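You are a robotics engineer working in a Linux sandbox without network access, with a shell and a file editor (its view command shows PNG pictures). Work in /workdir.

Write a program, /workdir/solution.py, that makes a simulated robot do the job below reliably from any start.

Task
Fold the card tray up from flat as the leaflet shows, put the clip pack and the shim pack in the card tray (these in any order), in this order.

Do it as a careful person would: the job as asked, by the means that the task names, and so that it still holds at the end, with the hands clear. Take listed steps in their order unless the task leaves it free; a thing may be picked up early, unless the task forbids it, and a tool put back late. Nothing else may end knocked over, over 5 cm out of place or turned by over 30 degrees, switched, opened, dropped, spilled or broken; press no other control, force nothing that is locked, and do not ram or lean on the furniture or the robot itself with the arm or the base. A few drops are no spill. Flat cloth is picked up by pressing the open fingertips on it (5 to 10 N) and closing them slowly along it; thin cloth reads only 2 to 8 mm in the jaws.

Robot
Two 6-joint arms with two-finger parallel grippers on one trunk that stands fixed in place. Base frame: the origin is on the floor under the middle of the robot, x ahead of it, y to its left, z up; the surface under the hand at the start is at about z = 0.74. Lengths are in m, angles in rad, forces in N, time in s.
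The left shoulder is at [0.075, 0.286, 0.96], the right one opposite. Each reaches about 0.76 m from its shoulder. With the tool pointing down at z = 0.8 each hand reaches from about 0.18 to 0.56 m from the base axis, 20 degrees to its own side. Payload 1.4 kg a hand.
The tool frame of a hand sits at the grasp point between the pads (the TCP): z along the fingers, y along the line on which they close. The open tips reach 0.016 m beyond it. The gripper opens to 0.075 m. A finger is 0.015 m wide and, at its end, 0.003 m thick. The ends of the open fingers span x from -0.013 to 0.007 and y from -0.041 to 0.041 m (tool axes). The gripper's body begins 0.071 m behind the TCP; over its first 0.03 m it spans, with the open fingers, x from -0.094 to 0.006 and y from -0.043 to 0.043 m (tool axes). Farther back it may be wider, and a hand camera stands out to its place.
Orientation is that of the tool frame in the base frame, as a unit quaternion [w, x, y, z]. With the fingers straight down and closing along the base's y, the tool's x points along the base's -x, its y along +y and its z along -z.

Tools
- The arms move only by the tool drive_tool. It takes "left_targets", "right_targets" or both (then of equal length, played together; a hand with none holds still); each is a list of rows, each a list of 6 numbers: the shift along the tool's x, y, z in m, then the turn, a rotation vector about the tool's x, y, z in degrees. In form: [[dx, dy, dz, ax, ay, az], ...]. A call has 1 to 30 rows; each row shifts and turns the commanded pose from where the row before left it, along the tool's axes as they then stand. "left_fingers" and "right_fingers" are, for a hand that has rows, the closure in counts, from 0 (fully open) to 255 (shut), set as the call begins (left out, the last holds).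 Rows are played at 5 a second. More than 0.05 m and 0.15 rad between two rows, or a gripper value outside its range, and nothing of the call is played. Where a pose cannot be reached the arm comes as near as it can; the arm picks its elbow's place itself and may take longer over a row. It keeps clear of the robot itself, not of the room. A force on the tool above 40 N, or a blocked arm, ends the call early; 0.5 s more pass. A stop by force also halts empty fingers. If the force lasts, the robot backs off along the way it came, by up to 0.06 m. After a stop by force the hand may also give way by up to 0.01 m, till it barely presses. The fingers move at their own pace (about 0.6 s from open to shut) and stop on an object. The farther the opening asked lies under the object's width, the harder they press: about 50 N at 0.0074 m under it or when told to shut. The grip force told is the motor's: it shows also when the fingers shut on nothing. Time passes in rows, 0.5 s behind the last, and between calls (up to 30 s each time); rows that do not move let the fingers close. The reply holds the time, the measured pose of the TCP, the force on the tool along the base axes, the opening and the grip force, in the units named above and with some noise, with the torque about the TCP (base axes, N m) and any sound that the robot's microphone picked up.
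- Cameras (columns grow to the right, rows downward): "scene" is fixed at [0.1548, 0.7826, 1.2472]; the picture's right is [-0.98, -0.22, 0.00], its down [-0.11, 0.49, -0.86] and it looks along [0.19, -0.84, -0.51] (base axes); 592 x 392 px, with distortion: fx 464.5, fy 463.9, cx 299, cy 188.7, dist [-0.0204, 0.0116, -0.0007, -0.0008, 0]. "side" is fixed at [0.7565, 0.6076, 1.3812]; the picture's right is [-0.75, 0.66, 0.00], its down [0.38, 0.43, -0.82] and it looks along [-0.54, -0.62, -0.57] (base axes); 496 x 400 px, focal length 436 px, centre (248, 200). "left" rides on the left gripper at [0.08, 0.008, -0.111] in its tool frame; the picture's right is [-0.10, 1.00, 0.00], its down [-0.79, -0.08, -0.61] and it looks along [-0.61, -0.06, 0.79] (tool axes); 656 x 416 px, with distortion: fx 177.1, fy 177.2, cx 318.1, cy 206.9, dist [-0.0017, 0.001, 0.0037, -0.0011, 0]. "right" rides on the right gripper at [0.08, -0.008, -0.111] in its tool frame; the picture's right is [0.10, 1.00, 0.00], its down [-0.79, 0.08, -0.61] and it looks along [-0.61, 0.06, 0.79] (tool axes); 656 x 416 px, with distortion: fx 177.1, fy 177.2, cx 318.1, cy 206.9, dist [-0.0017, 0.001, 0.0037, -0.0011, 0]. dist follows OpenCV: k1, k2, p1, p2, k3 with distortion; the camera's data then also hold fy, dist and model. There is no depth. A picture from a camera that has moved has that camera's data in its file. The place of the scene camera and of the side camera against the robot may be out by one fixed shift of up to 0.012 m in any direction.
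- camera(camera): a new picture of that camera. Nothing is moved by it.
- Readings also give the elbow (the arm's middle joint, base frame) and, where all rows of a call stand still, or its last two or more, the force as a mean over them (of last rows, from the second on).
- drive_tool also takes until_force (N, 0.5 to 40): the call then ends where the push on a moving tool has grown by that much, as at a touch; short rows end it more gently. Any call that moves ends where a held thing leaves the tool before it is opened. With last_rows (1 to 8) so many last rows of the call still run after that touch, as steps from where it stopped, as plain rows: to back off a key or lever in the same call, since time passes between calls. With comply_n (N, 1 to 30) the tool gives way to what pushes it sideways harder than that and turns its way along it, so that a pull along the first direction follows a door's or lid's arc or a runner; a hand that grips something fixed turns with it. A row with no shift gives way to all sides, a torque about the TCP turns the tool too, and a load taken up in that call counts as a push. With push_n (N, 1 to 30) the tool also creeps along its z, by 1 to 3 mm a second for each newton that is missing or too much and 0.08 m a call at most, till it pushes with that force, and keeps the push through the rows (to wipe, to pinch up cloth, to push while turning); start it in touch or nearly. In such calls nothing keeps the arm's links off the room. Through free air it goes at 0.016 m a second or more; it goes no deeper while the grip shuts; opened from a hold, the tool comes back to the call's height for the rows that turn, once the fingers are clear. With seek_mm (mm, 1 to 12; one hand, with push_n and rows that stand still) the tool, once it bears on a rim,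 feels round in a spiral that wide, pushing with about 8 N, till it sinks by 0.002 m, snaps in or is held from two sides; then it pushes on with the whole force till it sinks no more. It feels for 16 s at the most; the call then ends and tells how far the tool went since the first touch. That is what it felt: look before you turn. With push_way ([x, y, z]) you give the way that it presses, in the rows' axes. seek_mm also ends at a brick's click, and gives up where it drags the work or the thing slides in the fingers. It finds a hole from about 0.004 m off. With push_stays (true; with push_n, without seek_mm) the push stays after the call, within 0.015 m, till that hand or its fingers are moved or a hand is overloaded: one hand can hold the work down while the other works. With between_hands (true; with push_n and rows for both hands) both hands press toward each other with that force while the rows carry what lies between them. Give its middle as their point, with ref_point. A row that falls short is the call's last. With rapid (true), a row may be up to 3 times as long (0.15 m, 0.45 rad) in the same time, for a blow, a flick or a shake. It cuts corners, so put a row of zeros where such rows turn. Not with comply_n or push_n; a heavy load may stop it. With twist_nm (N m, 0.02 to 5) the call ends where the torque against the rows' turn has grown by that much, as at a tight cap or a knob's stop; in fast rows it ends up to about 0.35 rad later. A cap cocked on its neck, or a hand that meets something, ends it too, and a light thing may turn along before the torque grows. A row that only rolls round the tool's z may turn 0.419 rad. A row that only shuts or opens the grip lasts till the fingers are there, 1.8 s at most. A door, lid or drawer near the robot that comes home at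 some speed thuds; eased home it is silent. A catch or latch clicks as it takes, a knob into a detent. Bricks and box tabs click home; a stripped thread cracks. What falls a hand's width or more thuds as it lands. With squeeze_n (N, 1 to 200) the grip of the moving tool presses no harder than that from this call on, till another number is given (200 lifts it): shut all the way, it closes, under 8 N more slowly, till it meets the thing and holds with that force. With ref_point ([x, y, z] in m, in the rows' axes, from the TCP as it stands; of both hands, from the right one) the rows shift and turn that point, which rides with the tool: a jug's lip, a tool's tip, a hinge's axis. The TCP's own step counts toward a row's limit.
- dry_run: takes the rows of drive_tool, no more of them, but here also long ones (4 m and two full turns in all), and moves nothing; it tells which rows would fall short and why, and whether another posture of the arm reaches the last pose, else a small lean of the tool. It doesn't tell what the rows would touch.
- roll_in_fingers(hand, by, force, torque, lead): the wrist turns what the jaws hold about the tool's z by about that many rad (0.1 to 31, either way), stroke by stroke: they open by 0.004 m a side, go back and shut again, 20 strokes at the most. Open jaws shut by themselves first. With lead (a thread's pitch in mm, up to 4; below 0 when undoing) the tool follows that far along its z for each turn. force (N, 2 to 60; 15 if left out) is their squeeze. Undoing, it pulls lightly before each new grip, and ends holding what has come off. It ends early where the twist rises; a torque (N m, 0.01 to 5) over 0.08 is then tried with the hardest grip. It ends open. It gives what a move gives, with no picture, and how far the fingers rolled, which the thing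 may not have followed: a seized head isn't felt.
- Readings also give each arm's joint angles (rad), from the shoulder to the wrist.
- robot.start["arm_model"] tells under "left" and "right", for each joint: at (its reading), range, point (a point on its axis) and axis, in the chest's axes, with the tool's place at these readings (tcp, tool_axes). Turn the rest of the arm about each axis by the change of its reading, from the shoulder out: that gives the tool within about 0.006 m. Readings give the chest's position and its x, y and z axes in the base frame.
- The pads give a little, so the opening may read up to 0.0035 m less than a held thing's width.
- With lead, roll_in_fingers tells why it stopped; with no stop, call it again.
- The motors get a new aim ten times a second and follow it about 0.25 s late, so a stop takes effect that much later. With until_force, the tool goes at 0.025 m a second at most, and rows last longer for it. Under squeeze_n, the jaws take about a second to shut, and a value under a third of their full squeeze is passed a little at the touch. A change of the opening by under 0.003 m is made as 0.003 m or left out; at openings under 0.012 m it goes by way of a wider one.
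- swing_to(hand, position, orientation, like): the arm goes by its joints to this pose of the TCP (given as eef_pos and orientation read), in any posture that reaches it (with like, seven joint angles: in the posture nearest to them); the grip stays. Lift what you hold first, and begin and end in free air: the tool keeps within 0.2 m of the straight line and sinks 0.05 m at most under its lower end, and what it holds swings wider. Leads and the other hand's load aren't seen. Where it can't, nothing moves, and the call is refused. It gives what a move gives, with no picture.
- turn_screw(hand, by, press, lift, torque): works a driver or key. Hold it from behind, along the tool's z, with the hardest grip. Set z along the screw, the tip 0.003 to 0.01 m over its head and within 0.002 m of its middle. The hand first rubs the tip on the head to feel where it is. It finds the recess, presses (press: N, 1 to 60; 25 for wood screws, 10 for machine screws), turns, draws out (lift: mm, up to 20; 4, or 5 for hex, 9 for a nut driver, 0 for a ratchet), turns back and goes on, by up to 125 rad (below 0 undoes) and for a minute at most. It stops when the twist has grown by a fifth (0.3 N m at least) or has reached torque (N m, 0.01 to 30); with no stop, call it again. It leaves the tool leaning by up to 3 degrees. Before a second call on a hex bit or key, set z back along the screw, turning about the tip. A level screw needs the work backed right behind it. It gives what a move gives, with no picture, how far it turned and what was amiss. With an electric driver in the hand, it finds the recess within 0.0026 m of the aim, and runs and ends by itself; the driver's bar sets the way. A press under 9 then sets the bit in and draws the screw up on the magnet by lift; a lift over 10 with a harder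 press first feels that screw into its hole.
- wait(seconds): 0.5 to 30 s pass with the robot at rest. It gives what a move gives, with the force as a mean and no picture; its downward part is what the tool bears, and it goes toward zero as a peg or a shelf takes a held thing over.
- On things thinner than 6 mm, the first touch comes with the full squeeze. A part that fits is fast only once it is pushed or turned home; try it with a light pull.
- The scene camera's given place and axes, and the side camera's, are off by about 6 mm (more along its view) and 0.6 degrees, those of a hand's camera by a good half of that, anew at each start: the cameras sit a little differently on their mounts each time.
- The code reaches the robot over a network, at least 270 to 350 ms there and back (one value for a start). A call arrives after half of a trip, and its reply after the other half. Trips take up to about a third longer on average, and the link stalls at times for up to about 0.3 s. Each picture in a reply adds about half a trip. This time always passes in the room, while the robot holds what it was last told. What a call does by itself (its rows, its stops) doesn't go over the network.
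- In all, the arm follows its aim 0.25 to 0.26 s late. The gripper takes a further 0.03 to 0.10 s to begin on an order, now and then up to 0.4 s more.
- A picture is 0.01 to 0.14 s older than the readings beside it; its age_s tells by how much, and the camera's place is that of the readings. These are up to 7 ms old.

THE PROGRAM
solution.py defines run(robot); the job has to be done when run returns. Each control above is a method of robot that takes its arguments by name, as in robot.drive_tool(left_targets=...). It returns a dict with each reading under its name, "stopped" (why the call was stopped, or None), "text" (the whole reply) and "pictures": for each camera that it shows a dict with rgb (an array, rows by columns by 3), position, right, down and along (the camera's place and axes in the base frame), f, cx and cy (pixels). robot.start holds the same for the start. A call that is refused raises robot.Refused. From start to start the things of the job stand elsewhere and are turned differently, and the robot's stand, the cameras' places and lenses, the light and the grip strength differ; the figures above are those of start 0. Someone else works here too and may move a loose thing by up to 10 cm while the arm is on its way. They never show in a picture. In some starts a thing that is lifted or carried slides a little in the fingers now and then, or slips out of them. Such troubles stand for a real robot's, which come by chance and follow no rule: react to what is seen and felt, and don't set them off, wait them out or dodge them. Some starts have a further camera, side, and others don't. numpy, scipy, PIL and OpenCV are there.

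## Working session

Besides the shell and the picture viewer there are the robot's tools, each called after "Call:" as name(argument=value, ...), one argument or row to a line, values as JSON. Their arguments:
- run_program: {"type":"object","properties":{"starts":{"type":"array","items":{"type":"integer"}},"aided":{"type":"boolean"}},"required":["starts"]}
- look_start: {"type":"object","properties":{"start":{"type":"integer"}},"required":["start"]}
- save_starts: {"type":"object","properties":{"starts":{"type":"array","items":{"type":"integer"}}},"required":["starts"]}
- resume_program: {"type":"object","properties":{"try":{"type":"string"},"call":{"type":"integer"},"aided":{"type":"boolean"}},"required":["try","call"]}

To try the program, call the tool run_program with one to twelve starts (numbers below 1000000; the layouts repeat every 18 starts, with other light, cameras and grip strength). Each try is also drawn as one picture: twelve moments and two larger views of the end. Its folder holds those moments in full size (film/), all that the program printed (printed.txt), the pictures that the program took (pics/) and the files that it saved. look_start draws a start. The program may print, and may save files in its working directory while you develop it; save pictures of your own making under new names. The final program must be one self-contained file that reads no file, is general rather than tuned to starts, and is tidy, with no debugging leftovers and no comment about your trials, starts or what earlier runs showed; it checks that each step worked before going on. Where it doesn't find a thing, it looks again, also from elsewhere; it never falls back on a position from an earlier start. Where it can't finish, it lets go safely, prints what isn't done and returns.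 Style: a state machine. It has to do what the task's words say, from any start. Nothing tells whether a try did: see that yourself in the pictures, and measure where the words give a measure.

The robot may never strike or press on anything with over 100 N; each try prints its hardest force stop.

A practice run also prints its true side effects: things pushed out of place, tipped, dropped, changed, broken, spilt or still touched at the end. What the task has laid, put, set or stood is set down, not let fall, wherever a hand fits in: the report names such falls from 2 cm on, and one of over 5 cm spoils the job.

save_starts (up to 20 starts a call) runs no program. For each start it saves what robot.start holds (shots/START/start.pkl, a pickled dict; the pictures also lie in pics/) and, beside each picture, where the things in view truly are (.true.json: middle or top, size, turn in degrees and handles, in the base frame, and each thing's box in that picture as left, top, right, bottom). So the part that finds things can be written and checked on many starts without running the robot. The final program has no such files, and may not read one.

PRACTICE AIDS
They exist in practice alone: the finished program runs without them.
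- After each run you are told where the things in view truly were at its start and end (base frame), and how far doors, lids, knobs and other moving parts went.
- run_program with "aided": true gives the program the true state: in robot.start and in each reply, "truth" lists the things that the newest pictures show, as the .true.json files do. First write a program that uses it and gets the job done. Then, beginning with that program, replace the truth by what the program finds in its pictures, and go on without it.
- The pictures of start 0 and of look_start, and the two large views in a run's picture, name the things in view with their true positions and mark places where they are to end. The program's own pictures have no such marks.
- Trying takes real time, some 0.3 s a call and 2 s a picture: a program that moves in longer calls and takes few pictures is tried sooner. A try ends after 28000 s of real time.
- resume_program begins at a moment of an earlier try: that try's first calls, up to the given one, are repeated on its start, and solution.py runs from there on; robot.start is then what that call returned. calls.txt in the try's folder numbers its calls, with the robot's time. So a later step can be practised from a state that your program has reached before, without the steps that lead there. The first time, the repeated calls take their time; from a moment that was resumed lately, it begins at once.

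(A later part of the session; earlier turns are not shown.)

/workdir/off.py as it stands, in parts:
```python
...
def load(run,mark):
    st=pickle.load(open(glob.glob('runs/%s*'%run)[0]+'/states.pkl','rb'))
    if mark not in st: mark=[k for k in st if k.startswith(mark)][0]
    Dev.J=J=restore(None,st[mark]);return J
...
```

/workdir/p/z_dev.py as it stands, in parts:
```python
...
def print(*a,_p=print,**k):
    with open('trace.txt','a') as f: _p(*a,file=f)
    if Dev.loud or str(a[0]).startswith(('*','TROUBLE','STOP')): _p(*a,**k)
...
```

View /workdir/runs/092_start1041/film.png

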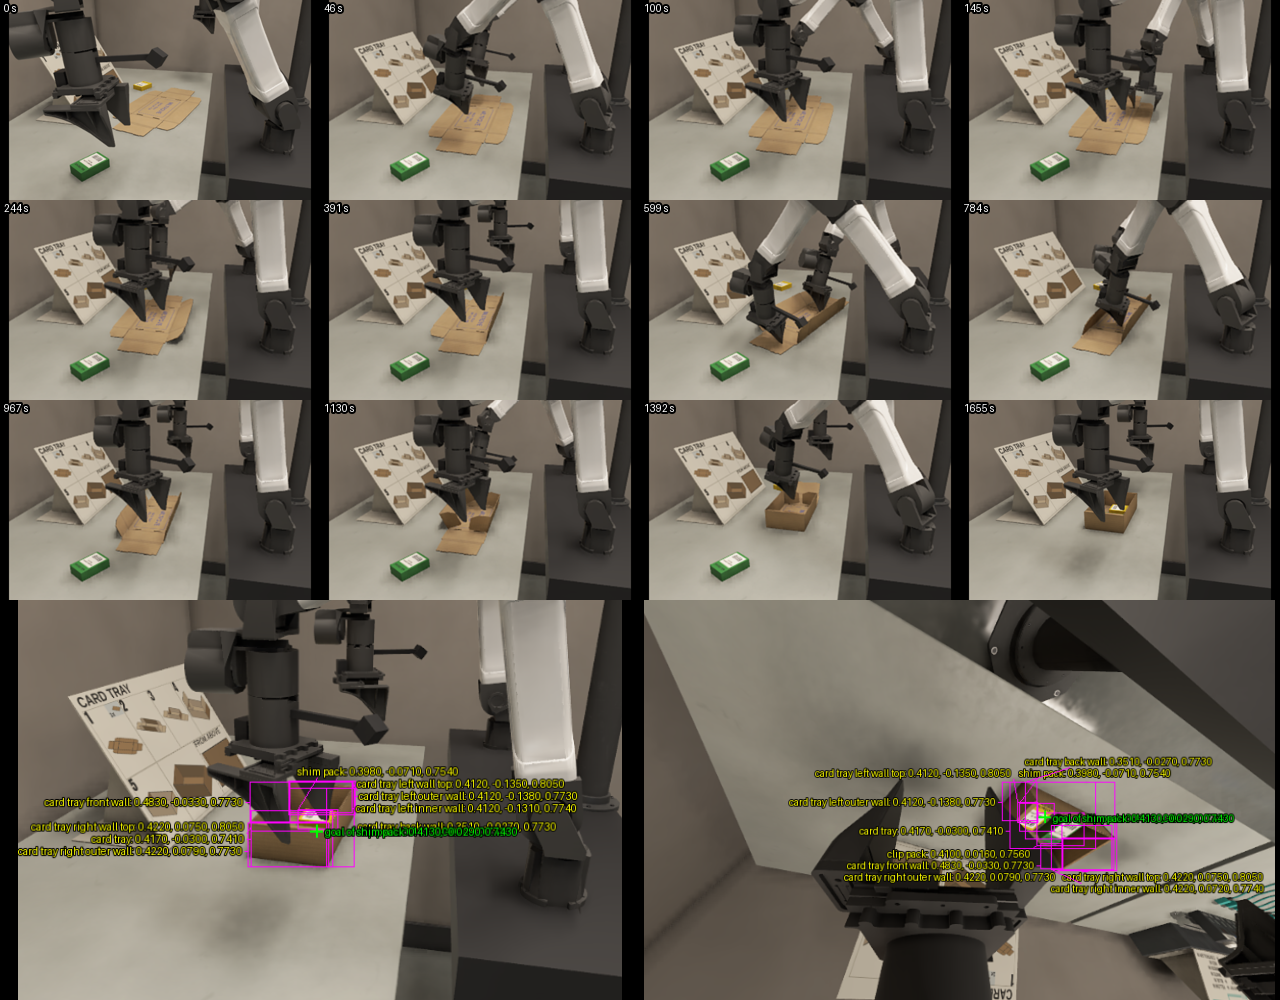

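```bash
cd /workdir; python3 - <<'E'
import cv2,glob,numpy as np
ims=[]
for d in sorted(glob.glob('runs/092_start*')):
    ps=sorted(glob.glob(d+'/pics/*_left.png')+glob.glob(d+'/pics/*_right.png'),key=lambda p:int(p.split('/')[-1].split('_')[0]))
    im=cv2.imread(ps[-1]);im=im[0:330,130:530].copy();cv2.putText(im,d[-4:],(3,18),0,.6,(0,255,255),2);ims.append(im)
cv2.imwrite('v/a.png',np.vstack([np.hstack(ims[:5]),np.hstack(ims[5:])]))
E
grep -n "swing" runs/092_start1041/calls.txt; cat runs/092_start1041/printed.txt; ls runs/092_start1041/pics | head -20; cat p/z_dev.py; cat mk2.sh tr.sh off.py
```

```text
213:213 484.0 s swing_to
216:216 489.6 s swing_to
Trouble in the step "raise wall": stopped in row 5 (left hand): the force on the tool passed its limit at 40 N (the readings are from after the stop); the commanded pose is now the measured one
The tray is folded and both packs are in it.
000_left.json
000_left.png
000_right.json
000_right.png
000_scene.json
000_scene.png
000_side.json
000_side.png
002_scene.json
002_scene.png
003_side.json
003_side.png
004_left.json
004_left.png
005_right.json
005_right.png
008_left.json
008_left.png
009_right.json
009_right.png

# ================================================================ development harness
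import pickle, copy, time
np.set_printoptions(precision=4, suppress=True, linewidth=200)
class Dev:
    n=0;log=[];states={};truth=None;last={};J=None;V=1;r=None
    @staticmethod
    def things(): return {t['name']:t for t in Dev.truth or []}
    @staticmethod
    def angles():
        sh={'right':'R','left':'L','front':'f','back':'b','ear':'E','outer':'O','inner':'I','wall':'','top':'T'}
        return ' '.join(sorted(''.join(sh[w] for w in n.split()[2:])+'=%.0f'%t['now'] for n,t in Dev.things().items() if 'now' in t and abs(t['now'])>1.4))
    @staticmethod
    def off():
        t=Dev.things().get('card tray');T=Dev.J.rig.tray
        return '' if not t else 'tray(%.0f %.0f %.0f)%s off(%.0f %.0f %.0f)'%(*np.array(t['centre'][:2])*1000,wrap(t['yaw']+90),' TILT%d'%t['tilt'] if t['tilt'] else '',*(T[:2,3]-t['centre'][:2])*1000,wrap(yaw_of(T)-t['yaw']-90))
L1=lambda v:'('+' '.join('%.0f'%x for x in v)+')'
class Proxy:
    def __init__(s,robot): s.robot=robot;s.start=robot.start;s.Refused=robot.Refused;Dev.truth=robot.start.get('truth');Dev.r=robot.start
    def __getattr__(s,k):
        def f(**a):
            r=getattr(s.robot,k)(**a);Dev.n+=1;Dev.truth=r.get('truth') or Dev.truth
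            if Dev.J is not None and Dev.J.work is not None: Dev.A.update(true_angles(Dev.truth,Dev.J.rig.tray))
            if k!='camera':
                Dev.r=r;Dev.log.append(dict(kind=k,n=Dev.n,a={i:v for i,v in a.items() if 'targets' not in i},r={i:v for i,v in r.items() if i!='pictures'}))
                if r['stopped'] and (Dev.V>1 or 'held thing' not in r['stopped']): print('STOP',Dev.n,r['stopped'][:110])
                for l in r['text'].split('\n'):
                    if not l.startswith(('t:','left_','right_','chest','stops so')) and 'joints allow' not in l and l.strip() and not (r['stopped'] and r['stopped'] in l): print('  !',Dev.n,l[:200])
            else: Dev.log.append(dict(kind='cam',n=Dev.n,name=a['camera'],c=r['pictures'][a['camera']],truth=r.get('truth')))
            return r
        return f
def say(tag,*hs,v=1):
    if Dev.V<v: return
    g=Dev.J.rig;R=g.tray[:3,:3].T
    print(tag,Dev.n,*['%s p%s e%s F%s w%.1f'%(h[0],L1(1000*apply(g.here(h),TIP)),L1(1000*(apply(g.here(h),TIP)-apply(g.aimed(h),TIP))),L1(R@np.array(Dev.r[h+'_ft_force'])),g.arms[h].gap) for h in hs],'|',Dev.angles(),Dev.off())
def flat_(o):
    if isinstance(o,dict) and type(o) is dict: return {k:flat_(v) for k,v in o.items()}
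    if isinstance(o,(list,tuple)): return type(o)(flat_(v) for v in o)
    if isinstance(o,(Pack,Bench,Arm,Kinematics)): return {'__c':type(o).__name__,'d':flat_(o.__dict__)}
    return copy.deepcopy(o)
def unflat_(o):
    if type(o) is dict and '__c' in o:
        C=globals()[o['__c']];x=C.__new__(C);x.__dict__.update(unflat_(o['d']));return x
    if type(o) is dict: return {k:unflat_(v) for k,v in o.items()}
    if isinstance(o,(list,tuple)): return type(o)(unflat_(v) for v in o)
    return o
def mark(name):
    J=Dev.J;d=lambda o,*ex:flat_({k:v for k,v in o.__dict__.items() if k not in ex})
    if name.startswith('decide'): return
    Dev.states[name]=dict(n=Dev.n,job=d(J,'rig','eyes','hands','porter'),rig=d(J.rig,'robot'),eyes=d(J.eyes,'rig'),bench=flat_(J.porter.bench))
    if Dev.V>0: print('MARK',name,J.state[1:])
def restore(robot,st):
    J=Job.__new__(Job);J.__dict__.update(unflat_(st['job']));J.rig=Rig.__new__(Rig);J.rig.__dict__.update(unflat_(st['rig']));J.rig.robot=robot
    J.eyes=Eyes.__new__(Eyes);J.eyes.__dict__.update(unflat_(st['eyes']));J.eyes.rig=J.rig;Dev.n=st['n']
    J.hands=Hands(J.rig,J.eyes);J.porter=Porter(J.rig,J.eyes,list(J.packs.values()));J.porter.bench=unflat_(st['bench'])
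    return J
_look=Eyes.look
def _l(s,hand,view=None):
    b=s.rig.here(hand);T0=s.rig.tray;view=view or s.rig.view(hand);cam=view.pose;a0=dict(s.angles);s.area=1;v=_look(s,hand,view);e=[e for e in Dev.log if e['kind']=='cam' and e['c'] is view.lens][-1]
    e.update(before=inv(cam)@T0,after=inv(s.rig.camera_pose(hand))@s.rig.tray,seen=view.tray if v else None,tray=s.rig.tray,angles0=a0,angles=dict(s.angles),gap=s.rig.arms[hand].gap,loaded=s.loaded)
    if Dev.V>0: print('look',hand[0],e['n'],'ok' if v else 'FAILED','q%.2f a%.2f s%.0f'%(s.quality,s.area,getattr(s.rig,'surprise',0)),'tip',L1(1000*(apply(s.rig.here(hand),TIP)-apply(b,TIP))),Dev.off())
    return v
Eyes.look=_l
def fmt(A): return 'W %.0f %.0f E %.0f %.0f %.0f %.0f L %.0f %.0f %.0f R %.0f %.0f %.0f'%tuple(A.get(k,np.nan)+.01 for k in FOLDS)
def report(J,views):
    Dev.A.update(true_angles(Dev.truth,J.rig.tray));Dev.log.append(dict(kind='inspect',n=Dev.n,views=[e['n'] for e in Dev.log if e['kind']=='cam' and any(e['c'] is v.lens for v in views)],A=dict(Dev.A),M=dict(J.eyes.angles)))
    print('M',Dev.n,fmt(J.eyes.angles),*(['<- T',fmt(Dev.A)] if Dev.truth else []),Dev.off())
def pk(p):
    t=Dev.things().get(p.name);s='' if p.pose is None else L1([*p.pose[:3,3]*1000,yaw_of(p.pose)])
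    return s+('' if not t else ' T'+L1([*np.array(t['centre'][:2])*1000,t['foot_top_z'][0]*1000,wrap(t['yaw']-90),t['tilt']]))
Dev.A={}
def true_angles(truth,tray):
    A={};T={t['name']:t for t in truth or []}
    for n,t in T.items():
        if 'now' not in t: continue
        x,y,_=apply(inv(tray),t['pivot']);side=1 if x>0 else -1;end=1 if y>0 else -1
        A[('ear',side,end) if 'ear' in n else ('outer',end) if 'outer' in n else ('inner',end) if 'inner' in n else ('top',end) if 'top' in n else ('wall',side)]=t['now']
    return A
def print(*a,_p=print,**k):
    with open('trace.txt','a') as f: _p(*a,file=f)
    if Dev.loud or str(a[0]).startswith(('*','TROUBLE','STOP')): _p(*a,**k)
Dev.loud=True
def run(robot):
    Dev.loud=False
    Dev.J=None;Dev.log=[];Dev.states={};Dev.n=0;Dev.A={};robot=Proxy(robot);t0=time.process_time();Dev.J=J=restore(robot,STATE) if STATE else Job(robot)
    try: job(J)
    except Trouble as e: print('TROUBLE',e)
    finally:
        mark('end');print('cpu %.0f'%(time.process_time()-t0));pickle.dump(Dev.states,open('states.pkl','wb'));pickle.dump(dict(log=Dev.log,blank=J.eyes.blank),open('log.pkl','wb'))
#!/bin/bash
# usage: mk2.sh exp [rundir mark]
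cd /workdir; python3 - "$@" <<'P'
import sys,pickle,base64,zlib,glob
s=''.join(open(n).read() for n in sorted(glob.glob('p/[a-z]_*.py')))
st=None
if len(sys.argv)>2:
    r=glob.glob('runs/%s*'%sys.argv[2])[0];st=pickle.load(open(r+'/states.pkl','rb'))[sys.argv[3]];print('resume',r,'call',st['n'])
s+='STATE=pickle.loads(__import__("zlib").decompress(__import__("base64").b64decode(%r)))\n'%base64.b64encode(zlib.compress(pickle.dumps(st)))
s+=open(f'x/{sys.argv[1]}.py').read();open('solution.py','w').write(s);compile(s,'s','exec')
P
grep -v '^look.*ok' runs/$1*/trace.txt | grep -v MARK | sed -E 's/[LR][bf]E=[0-9-]+ //g; s/off\(.*//; s/[LR]I=9[89] [LR]O=90 [LR]T=8[01] //' | cut -c1-160
import glob,pickle
exec(''.join(open(n).read() for n in sorted(glob.glob('/workdir/p/[a-z]_*.py'))))
Dev.V=0;Dev.loud=True
def load(run,mark):
    st=pickle.load(open(glob.glob('runs/%s*'%run)[0]+'/states.pkl','rb'))
    if mark not in st: mark=[k for k in st if k.startswith(mark)][0]
    Dev.J=J=restore(None,st[mark]);return J
def log(run): return pickle.load(open(glob.glob('runs/%s*'%run)[0]+'/log.pkl','rb'))['log']
import builtins;print=builtins.print
```

View /workdir/v/a.png

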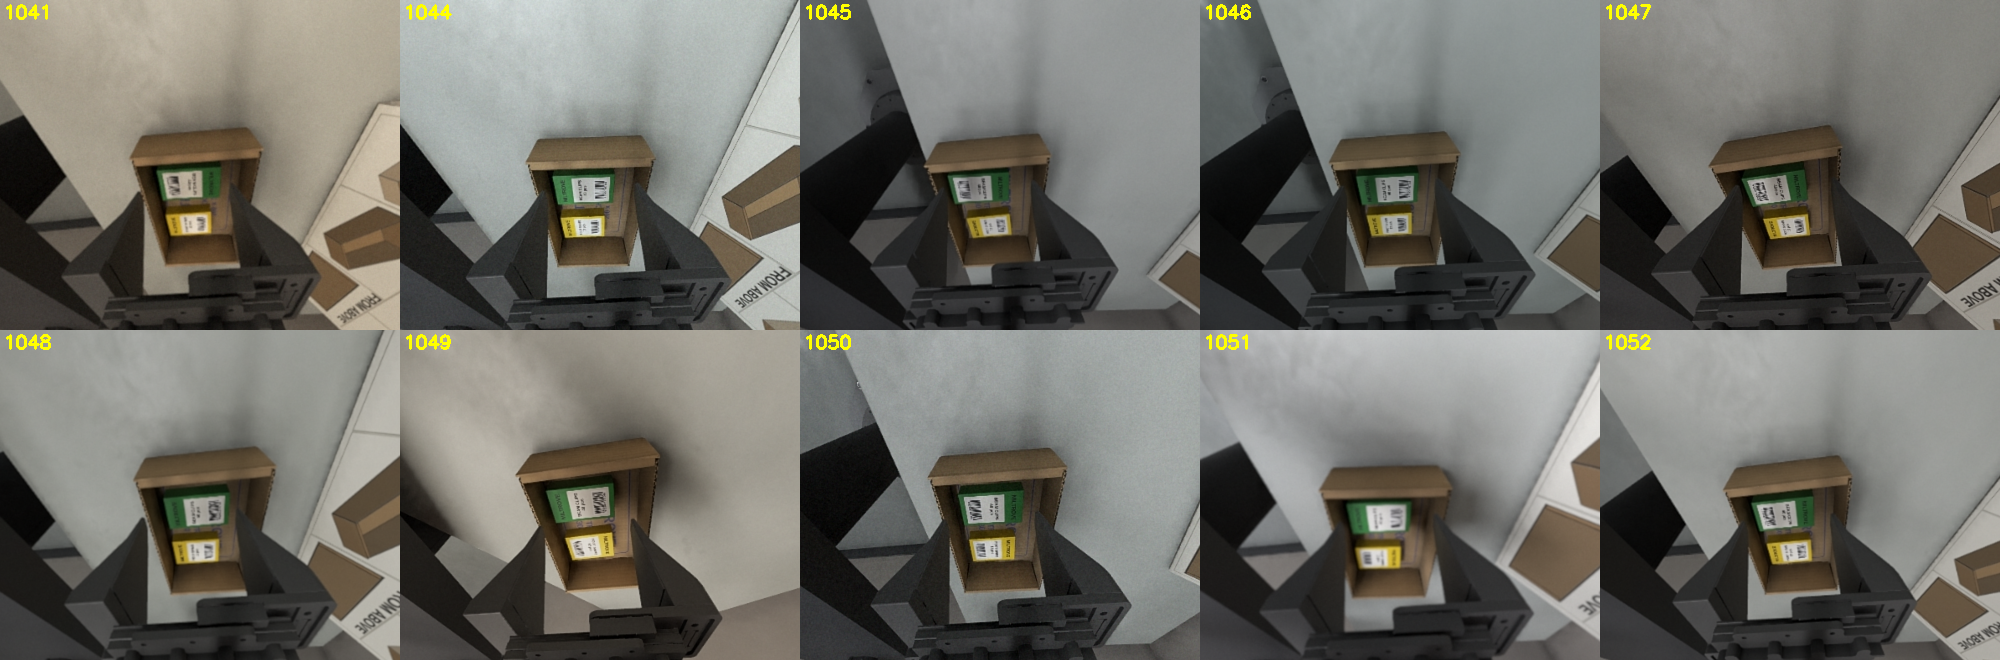

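```bash
cd /workdir; sed -n 186,222p runs/092_start1041/calls.txt | tr '\n' ';'; echo; cat x/all.py; python3 - <<'E'
import cv2,glob,numpy as np
d='runs/092_start1041'
ps=[p for p in sorted(glob.glob(d+'/pics/*.png')) if 186<=int(p.split('/')[-1].split('_')[0])<=222]
print(ps)
ims=[]
for p in ps:
    im=cv2.resize(cv2.imread(p),(492,312));cv2.putText(im,p.split('/')[-1],(3,18),0,.6,(0,255,255),2);ims.append(im)
while len(ims)%4: ims.append(ims[0]*0)
cv2.imwrite('v/a.png',np.vstack([np.hstack(ims[i:i+4]) for i in range(0,len(ims),4)]))
E
```

```text
186 419.9 s drive_tool;187 426.8 s wait;188 428.8 s drive_tool;189 431.3 s drive_tool;190 435.4 s drive_tool;191 435.8 s camera;192 440.3 s drive_tool;193 440.6 s camera;194 444.6 s drive_tool;195 447.6 s drive_tool;196 448.0 s camera;197 452.4 s drive_tool;198 452.7 s camera;199 459.2 s drive_tool;200 459.6 s camera;201 461.4 s drive_tool;202 463.5 s drive_tool;203 465.2 s drive_tool;204 467.1 s drive_tool;205 470.5 s drive_tool;206 470.9 s camera;207 472.7 s drive_tool;208 474.9 s drive_tool;209 476.8 s drive_tool;210 478.5 s drive_tool;211 480.1 s drive_tool;212 482.4 s drive_tool;213 484.0 s swing_to;214 485.7 s drive_tool;215 488.1 s drive_tool;216 489.6 s swing_to;217 491.1 s drive_tool;218 494.2 s drive_tool;219 494.5 s camera;220 498.8 s drive_tool;221 499.1 s camera;222 503.0 s drive_tool;
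def job(J): J.run()
['runs/092_start1041/pics/187_right.png', 'runs/092_start1041/pics/201_right.png', 'runs/092_start1041/pics/203_right.png', 'runs/092_start1041/pics/206_left.png', 'runs/092_start1041/pics/208_left.png', 'runs/092_start1041/pics/212_right.png', 'runs/092_start1041/pics/215_right.png']
```

View /workdir/v/a.png

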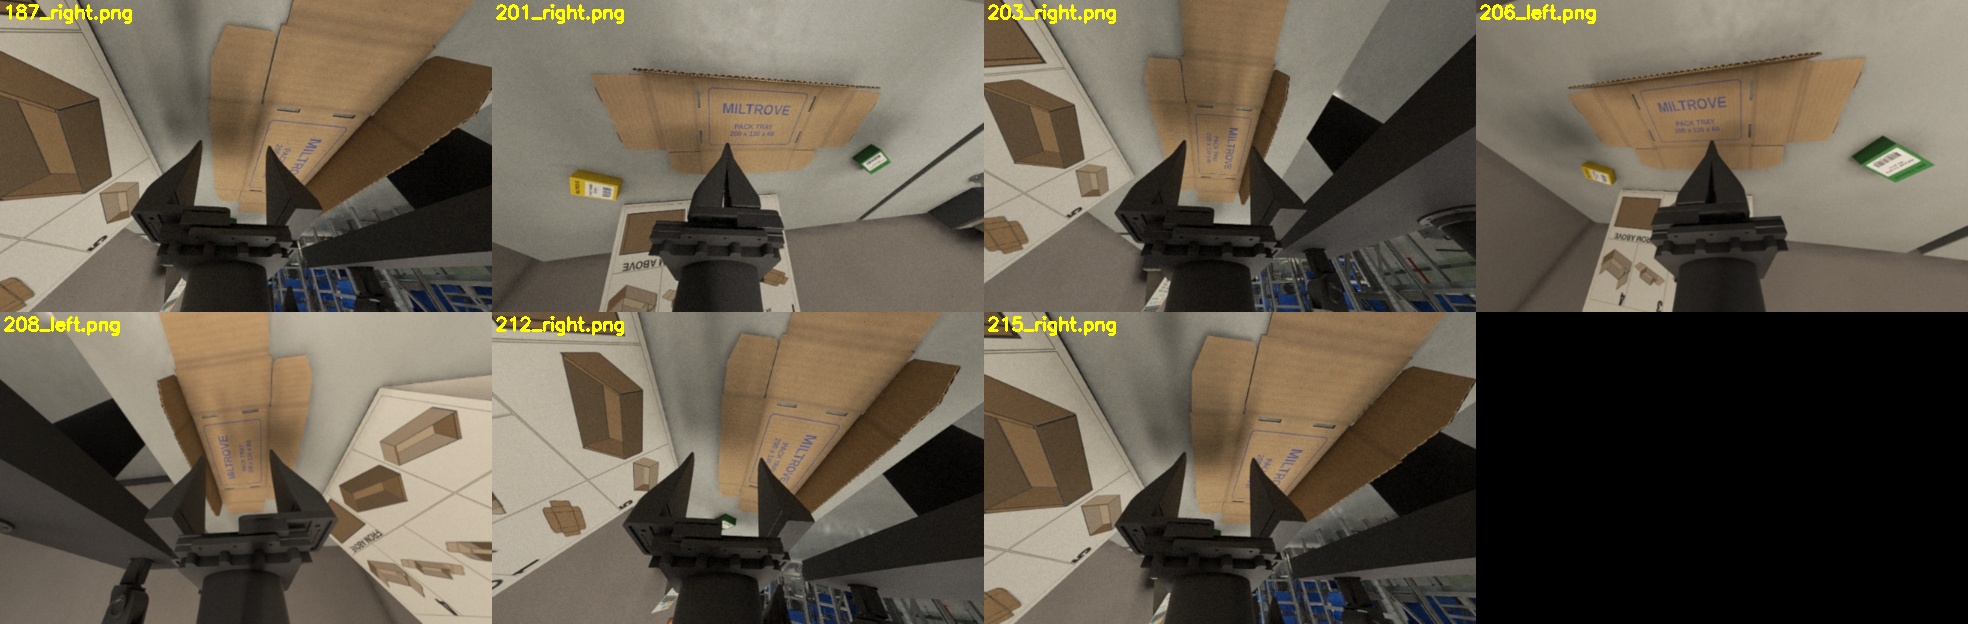

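```bash
cd /workdir; ls -d runs/08* runs/09* | tr '\n' ' ' | sed 's/runs\///g'; echo; grep -n "def hold" -A12 p/f_ops.py; grep -n "def raise_wall" -A36 p/f_ops.py | grep -n say; python3 - <<'E'
import glob,pickle,numpy as np
for f in sorted(glob.glob('runs/0[78]*/log.pkl'))[-40:]:
    try:
        L=pickle.load(open(f,'rb'))['log'];S=pickle.load(open(f.replace('log','states'),'rb'))
    except Exception as e: continue
    marks=sorted((v['n'],k,v['job']['state']) for k,v in S.items())
    out=[]
    for (n,k,st),(m,_,_) in zip(marks,marks[1:]):
        if st[0]!='raise_wall': continue
        R=[e for e in L if n<e['n']<=m and e['kind']=='drive_tool']
        i=[j for j,e in enumerate(R) if e['a'].get('left_fingers')==255 or e['a'].get('right_fingers')==255]
        if not i: continue
        h='left' if R[i[0]]['a'].get('left_fingers')==255 else 'right'
        F=[np.linalg.norm(e['r'][h+'_ft_force']) for e in R[i[0]+4:]]
        out.append('%s%s %.0f/%.0f'%('N' if st[1]<0 else 'F',h[0],F[0],max(F)))
    if out: print(f.split('/')[1],out)
E
```

```text
080_start55 080_start56 080_start57 080_start58 080_start62 080_start63 080_start64 080_start67 081_start62 082_start62 083_start62 084_start62 085_start62 086_start1008 086_start1009 086_start1010 086_start1011 086_start1012 086_start1013 086_start1014 086_start1015 086_start1016 087_start1013 087_start1015 088_start1015 089_start1013 090_start1017 090_start1018 090_start1019 090_start1020 090_start1021 090_start1022 090_start1023 090_start1024 090_start1025 090_start1031 091_start1023 092_start1041 092_start1044 092_start1045 092_start1046 092_start1047 092_start1048 092_start1049 092_start1050 092_start1051 092_start1052 
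85:    def hold(self, hand, x, y, ry=-10, brace=0):
86-        """Press the base onto the table with the closed fingers."""
87-        T = tool((x, SIGN[hand] * y, -1), 0, -SIGN[hand] * 15, ry)
88-        self.hover(hand, raised(T, HOVER), 0)
89-        self.rig.move({hand: raised(T, 10)}, 20, free=True)
90-        self.rig.move({hand: T}, 3, push=(0, 0, -4))
91-        self.rig.move({hand: T}, push=(brace, 0, -18), still=1)
92-        self.rig.loosen(0.005)
93-
94-    @contextlib.contextmanager
95:    def holding(self, hand, *place):
96-        """Hold the tray down with this hand while the other one works."""
97-        self.rest(OTHER[hand])
98-        self.hold(hand, *place)
99-        yield
100-        self.rest(OTHER[hand])
101-        self.lift(hand)
102-
103-    def lift(self, hand, height=HOVER, gap=None):
104-        T = self.rig.aimed(hand)
105-        self.rig.move({hand: raised(T, 4)}, 1, push=(0, 0, 0))
106-        self.rig.move({hand: raised(T, height)}, 20, gap=gap)
107-
22:214-        say('beside', hand)
26:218-            say('up%d' % angle, hand)
072_start1 ['Nr 20/21', 'Fr 22/24']
072_start13 ['Nr 21/22', 'Fr 24/25']
072_start3 ['Nr 21/22', 'Nr 22/23', 'Fr 22/24']
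072_start5 ['Nr 22/23', 'Fr 23/25']
073_start0 ['Nl 20/21', 'Fl 23/25']
073_start19 ['Nr 21/22', 'Fr 24/24']
073_start21 ['Nr 22/23', 'Fr 23/24']
073_start31 ['Nr 21/23', 'Nr 22/22', 'Fr 24/25']
075_start11 ['Nr 21/21', 'Fr 22/24']
075_start14 ['Nl 22/22', 'Fl 22/24']
075_start15 ['Nl 18/20', 'Nl 19/21', 'Fl 20/22', 'Fl 19/22']
075_start22 ['Nl 23/23', 'Fl 26/27', 'Fl 25/26']
075_start7 ['Nl 21/22', 'Fl 25/26']
076_start23 ['Nl 19/20', 'Nl 20/20', 'Fr 23/24']
077_start12 ['Nl 22/23', 'Fl 25/26']
077_start16 ['Nl 23/23', 'Fl 23/25']
077_start17 ['Nr 21/22', 'Fr 22/24']
077_start41 ['Nl 19/19', 'Fr 26/26']
077_start6 ['Nl 22/22', 'Fr 24/25']
078_start23 ['Nl 19/21', 'Nl 18/20', 'Fr 24/24']
078_start41 ['Nl 19/19', 'Fr 24/25']
080_start55 ['Nr 20/21', 'Fr 24/25']
080_start56 ['Nr 20/21', 'Fr 23/24']
080_start57 ['Nr 22/23', 'Fr 24/24']
080_start58 ['Nl 22/23', 'Fl 23/26']
080_start62 ['Nr 20/21', 'Fr 24/26', 'Fr 22/24']
080_start63 ['Nl 21/23', 'Fl 24/26']
080_start64 ['Nl 22/22', 'Fl 23/24']
080_start67 ['Nr 21/22', 'Fr 25/26']
087_start1013 ['Nl 18/21', 'Fr 24/24']
087_start1015 ['Nl 22/23', 'Fl 24/25', 'Fl 24/25']
```

```bash
cd /workdir; cat > solution.py <<'E'
def run(robot):
    print(robot.start.get('text'))
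    for c in ('scene','side','left','right'):
        try: robot.camera(camera=c)
        except Exception as e: print(c,e)
E
```

```text
(no output)
```

Call:
resume_program(
  try="092_start1041",
  call=209,
)

```text
start 1041: the program ran to its end; ended at 479 s after 4 calls; force stops 0; side effects: ct tray is still touched; picture: runs/093_start1041/film.png
truly, at the start (base frame, m): card tray middle [0.412, -0.13, 0.741], turned 75.0 degrees; clip pack middle [0.502, 0.314, 0.753], turned -31.0 degrees; card tray inside top [0.408, -0.129, 0.743], turned 75.0 degrees; shim pack middle [0.545, -0.347, 0.751], turned 153.0 degrees; card tray left inner wall middle [0.358, -0.333, 0.741], turned to 0.0 degrees (shut 90.0, open 0.0); card tray left wall top middle [0.366, -0.299, 0.741], turned to 0.0 degrees (shut 90.0, open 0.0); card tray left back ear middle [0.283, -0.236, 0.741], turned to 0.0 degrees (shut 90.0, open 0.0); card tray left outer wall middle [0.375, -0.266, 0.741], turned to 0.0 degrees (shut 90.0, open 0.0); card tray left front ear middle [0.47, -0.286, 0.741], turned to 0.0 degrees (shut 90.0, open 0.0); card tray right inner wall middle [0.466, 0.072, 0.741], turned to 0.0 degrees (shut 90.0, open 0.0)
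truly, at the end (base frame, m): card tray middle [0.402, -0.026, 0.741], turned 89.0 degrees; clip pack middle [0.502, 0.314, 0.753], turned -31.0 degrees; card tray inside top [0.398, -0.026, 0.743], turned 89.0 degrees; shim pack middle [0.545, -0.347, 0.751], turned 153.0 degrees; card tray front wall middle [0.496, -0.027, 0.756], turned to 27.2 degrees (shut 90.0, open 0.0); card tray left front ear middle [0.494, -0.162, 0.755], turned to 0.0 degrees (shut 90.0, open 0.0); card tray back wall middle [0.33, -0.025, 0.773], turned to 81.2 degrees (shut 90.0, open 0.0); card tray right back ear middle [0.331, 0.109, 0.771], turned to -1.1 degrees (shut 90.0, open 0.0); card tray right outer wall middle [0.403, 0.114, 0.742], turned to 0.1 degrees (shut 90.0, open 0.0); card tray right wall top middle [0.403, 0.149, 0.742], turned to 0.1 degrees (shut 90.0, open 0.0); card tray left outer wall middle [0.4, -0.166, 0.742], turned to 0.0 degrees (shut 90.0, open 0.0); card tray right front ear middle [0.496, 0.108, 0.755], turned to 0.0 degrees (shut 90.0, open 0.0); card tray right inner wall middle [0.404, 0.183, 0.742], turned to -0.0 degrees (shut 90.0, open 0.0); card tray left wall top middle [0.4, -0.201, 0.742], turned to 0.1 degrees (shut 90.0, open 0.0); card tray left inner wall middle [0.399, -0.235, 0.742], turned to -0.0 degrees (shut 90.0, open 0.0); card tray left back ear middle [0.328, -0.16, 0.771], turned to -1.1 degrees (shut 90.0, open 0.0)
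truly, parts that move: card tray left inner wall turns from 90 (shut) to 0 (open) degrees: 0 at the start, 0 to 0 on the way, -0 at the end; card tray left wall top turns from 90 (shut) to 0 (open) degrees: 0 at the start, 0 to 0.1 on the way, 0.1 at the end; card tray left back ear turns from 90 (shut) to 0 (open) degrees: 0 at the start, -13 to 0 on the way, -1.1 at the end; card tray left outer wall turns from 90 (shut) to 0 (open) degrees: 0 at the start, 0 to 0.1 on the way, 0 at the end; card tray left front ear turns from 90 (shut) to 0 (open) degrees: 0 at the start, 0 to 0 on the way, 0 at the end; card tray right inner wall turns from 90 (shut) to 0 (open) degrees: 0 at the start, 0 to 0 on the way, -0 at the end; card tray back wall turns from 90 (shut) to 0 (open) degrees: 0 at the start, 0 to 141.1 on the way, 81.2 at the end; card tray right back ear turns from 90 (shut) to 0 (open) degrees: 0 at the start, -13 to 0 on the way, -1.1 at the end
t: 476.8
left_eef_pos: [0.3565, 0.0224, 0.7715]
left_orientation: [0.172, 0.014, 0.969, -0.176]
left_ft_force: [-1.0, 0.4, 20.5]
left_moment: [0.11, 0.37, -0.04]
left_grip_width: 0.0
left_gripper_force: 39.2
left_joint angles: [0.656, 0.539, 0.0, 2.119, -0.009, 1.497, 0.648]
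left_elbow: [0.1832, 0.205, 1.1869]
right_eef_pos: [0.5017, -0.0925, 0.7616]
right_orientation: [0.136, -0.684, 0.702, 0.145]
right_ft_force: [-1.8, -0.4, 1.4]
right_moment: [-0.05, 0.05, -0.05]
right_grip_width: 0.0748
right_gripper_force: 0.1
right_joint angles: [0.391, 0.977, 0.0, 1.251, 0.761, 1.201, -1.124]
right_elbow: [0.281, -0.2091, 1.107]
right joints allow a turn about the tool's z of: [3.316, -0.873]
chest position: [-0.0003, 0.0001, 0.9597]
chest axes: [[1.0, 0.0, 0.0003], [0.0, 1.0, 0.0], [-0.0003, 0.0, 1.0]]
```

Call:
resume_program(
  try="092_start1041",
  call=210,
)

```text
start 1041: the program ran to its end; ended at 481 s after 4 calls; force stops 1, the hardest at 40 N; side effects: ct tray is still touched; picture: runs/094_start1041/film.png
truly, at the start (base frame, m): card tray middle [0.412, -0.13, 0.741], turned 75.0 degrees; clip pack middle [0.502, 0.314, 0.753], turned -31.0 degrees; card tray inside top [0.408, -0.129, 0.743], turned 75.0 degrees; shim pack middle [0.545, -0.347, 0.751], turned 153.0 degrees; card tray left inner wall middle [0.358, -0.333, 0.741], turned to 0.0 degrees (shut 90.0, open 0.0); card tray left wall top middle [0.366, -0.299, 0.741], turned to 0.0 degrees (shut 90.0, open 0.0); card tray left back ear middle [0.283, -0.236, 0.741], turned to 0.0 degrees (shut 90.0, open 0.0); card tray left outer wall middle [0.375, -0.266, 0.741], turned to 0.0 degrees (shut 90.0, open 0.0); card tray left front ear middle [0.47, -0.286, 0.741], turned to 0.0 degrees (shut 90.0, open 0.0); card tray right inner wall middle [0.466, 0.072, 0.741], turned to 0.0 degrees (shut 90.0, open 0.0)
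truly, at the end (base frame, m): card tray middle [0.401, -0.026, 0.741], turned 89.0 degrees; clip pack middle [0.502, 0.314, 0.753], turned -31.0 degrees; shim pack middle [0.545, -0.347, 0.751], turned 153.0 degrees; card tray left front ear middle [0.492, -0.162, 0.756], turned to 0.0 degrees (shut 90.0, open 0.0); card tray front wall middle [0.496, -0.027, 0.756], turned to 27.8 degrees (shut 90.0, open 0.0); card tray back wall middle [0.33, -0.025, 0.773], turned to 81.2 degrees (shut 90.0, open 0.0); card tray right back ear middle [0.332, 0.11, 0.771], turned to -1.1 degrees (shut 90.0, open 0.0); card tray right outer wall middle [0.404, 0.114, 0.742], turned to 0.1 degrees (shut 90.0, open 0.0); card tray left outer wall middle [0.399, -0.166, 0.742], turned to 0.0 degrees (shut 90.0, open 0.0); card tray right wall top middle [0.404, 0.149, 0.742], turned to 0.1 degrees (shut 90.0, open 0.0); card tray left wall top middle [0.399, -0.201, 0.742], turned to 0.1 degrees (shut 90.0, open 0.0); card tray right front ear middle [0.497, 0.107, 0.756], turned to 0.0 degrees (shut 90.0, open 0.0); card tray right inner wall middle [0.405, 0.183, 0.742], turned to -0.0 degrees (shut 90.0, open 0.0); card tray left inner wall middle [0.398, -0.235, 0.742], turned to -0.0 degrees (shut 90.0, open 0.0); card tray left back ear middle [0.327, -0.16, 0.771], turned to -1.1 degrees (shut 90.0, open 0.0); leaflet middle [0.727, -0.126, 0.873], turned -91.0 degrees
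truly, parts that move: card tray left inner wall turns from 90 (shut) to 0 (open) degrees: 0 at the start, 0 to 0 on the way, -0 at the end; card tray left wall top turns from 90 (shut) to 0 (open) degrees: 0 at the start, 0 to 0.1 on the way, 0.1 at the end; card tray left back ear turns from 90 (shut) to 0 (open) degrees: 0 at the start, -1.1 to 0 on the way, -1.1 at the end; card tray left outer wall turns from 90 (shut) to 0 (open) degrees: 0 at the start, 0 to 0 on the way, 0 at the end; card tray left front ear turns from 90 (shut) to 0 (open) degrees: 0 at the start, 0 to 0 on the way, 0 at the end; card tray right inner wall turns from 90 (shut) to 0 (open) degrees: 0 at the start, 0 to 0 on the way, -0 at the end; card tray front wall turns from 90 (shut) to 0 (open) degrees: 27.2 at the start, 27.2 to 27.8 on the way, 27.8 at the end; card tray back wall turns from 90 (shut) to 0 (open) degrees: 81.2 at the start, 81.2 to 81.2 on the way, 81.2 at the end
t: 478.5
left_eef_pos: [0.3595, 0.0195, 0.7781]
left_orientation: [0.175, 0.014, 0.967, -0.182]
left_ft_force: [1.3, -0.8, 2.6]
left_moment: [0.06, 0.13, 0.01]
left_grip_width: 0.0
left_gripper_force: 0.0
left_joint angles: [0.656, 0.527, 0.0, 2.107, 0.003, 1.492, 0.648]
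left_elbow: [0.1812, 0.207, 1.1879]
right_eef_pos: [0.4846, -0.0949, 0.7613]
right_orientation: [0.127, -0.678, 0.708, 0.15]
right_ft_force: [-4.5, -1.1, -0.2]
right_moment: [0.03, -0.01, -0.03]
right_grip_width: 0.0748
right_gripper_force: 0.1
right_joint angles: [0.398, 0.929, 0.0, 1.347, 0.726, 1.197, -1.101]
right_elbow: [0.273, -0.2101, 1.118]
right joints allow a turn about the tool's z of: [3.316, -0.873]
chest position: [-0.0001, 0.0001, 0.9597]
chest axes: [[1.0, 0.0, 0.0], [0.0, 1.0, 0.0], [0.0, 0.0, 1.0]]
stops so far: 1, the hardest at 40 N
stopped in row 5 (left hand): the force on the tool passed its limit at 40 N (the readings are from after the stop); the commanded pose is now the measured one
```

```bash
cd /workdir; cp final_092.py solution.py; python3 - <<'E'
import cv2,glob,numpy as np
rows=[]
for d in ('runs/093_start1041','runs/094_start1041'):
    ps=sorted(glob.glob(d+'/pics/*.png'))[-4:];print(ps)
    rows.append(np.hstack([cv2.resize(cv2.imread(p),(int(cv2.imread(p).shape[1]*400/cv2.imread(p).shape[0]),400)) for p in ps]))
im=np.vstack(rows);cv2.imwrite('v/a.png',cv2.resize(im,None,fx=1990/im.shape[1],fy=1990/im.shape[1],interpolation=cv2.INTER_AREA))
E
cat runs/088_start1015/printed.txt | head -30
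```

```text
['runs/093_start1041/pics/251_scene.png', 'runs/093_start1041/pics/252_side.png', 'runs/093_start1041/pics/253_left.png', 'runs/093_start1041/pics/254_right.png']
['runs/094_start1041/pics/253_scene.png', 'runs/094_start1041/pics/254_side.png', 'runs/094_start1041/pics/255_left.png', 'runs/094_start1041/pics/256_right.png']
```

View /workdir/v/a.png

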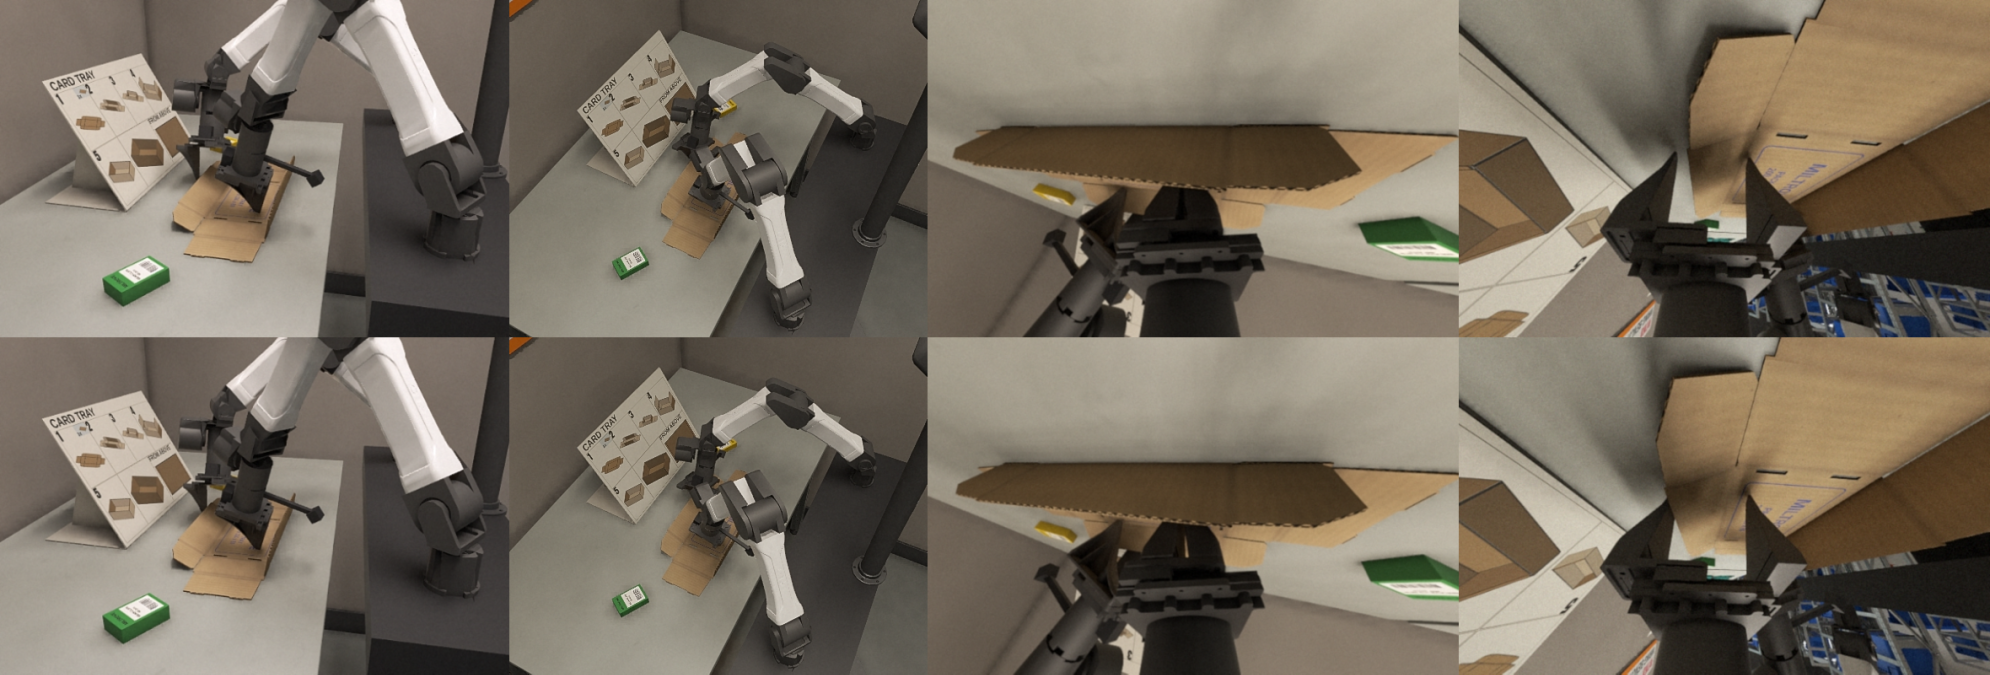

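```bash
cd /workdir; cmp solution.py final_092.py && cmp solution.py runs/092_start1041/solution.py && echo "final in place"; python3 -c "print([s%18 for s in (1053,1054,1055,1056,1057,1058,1060,1061,1067,1077)])"
```

```text
final in place
[9, 10, 11, 12, 13, 14, 16, 17, 5, 15]
```

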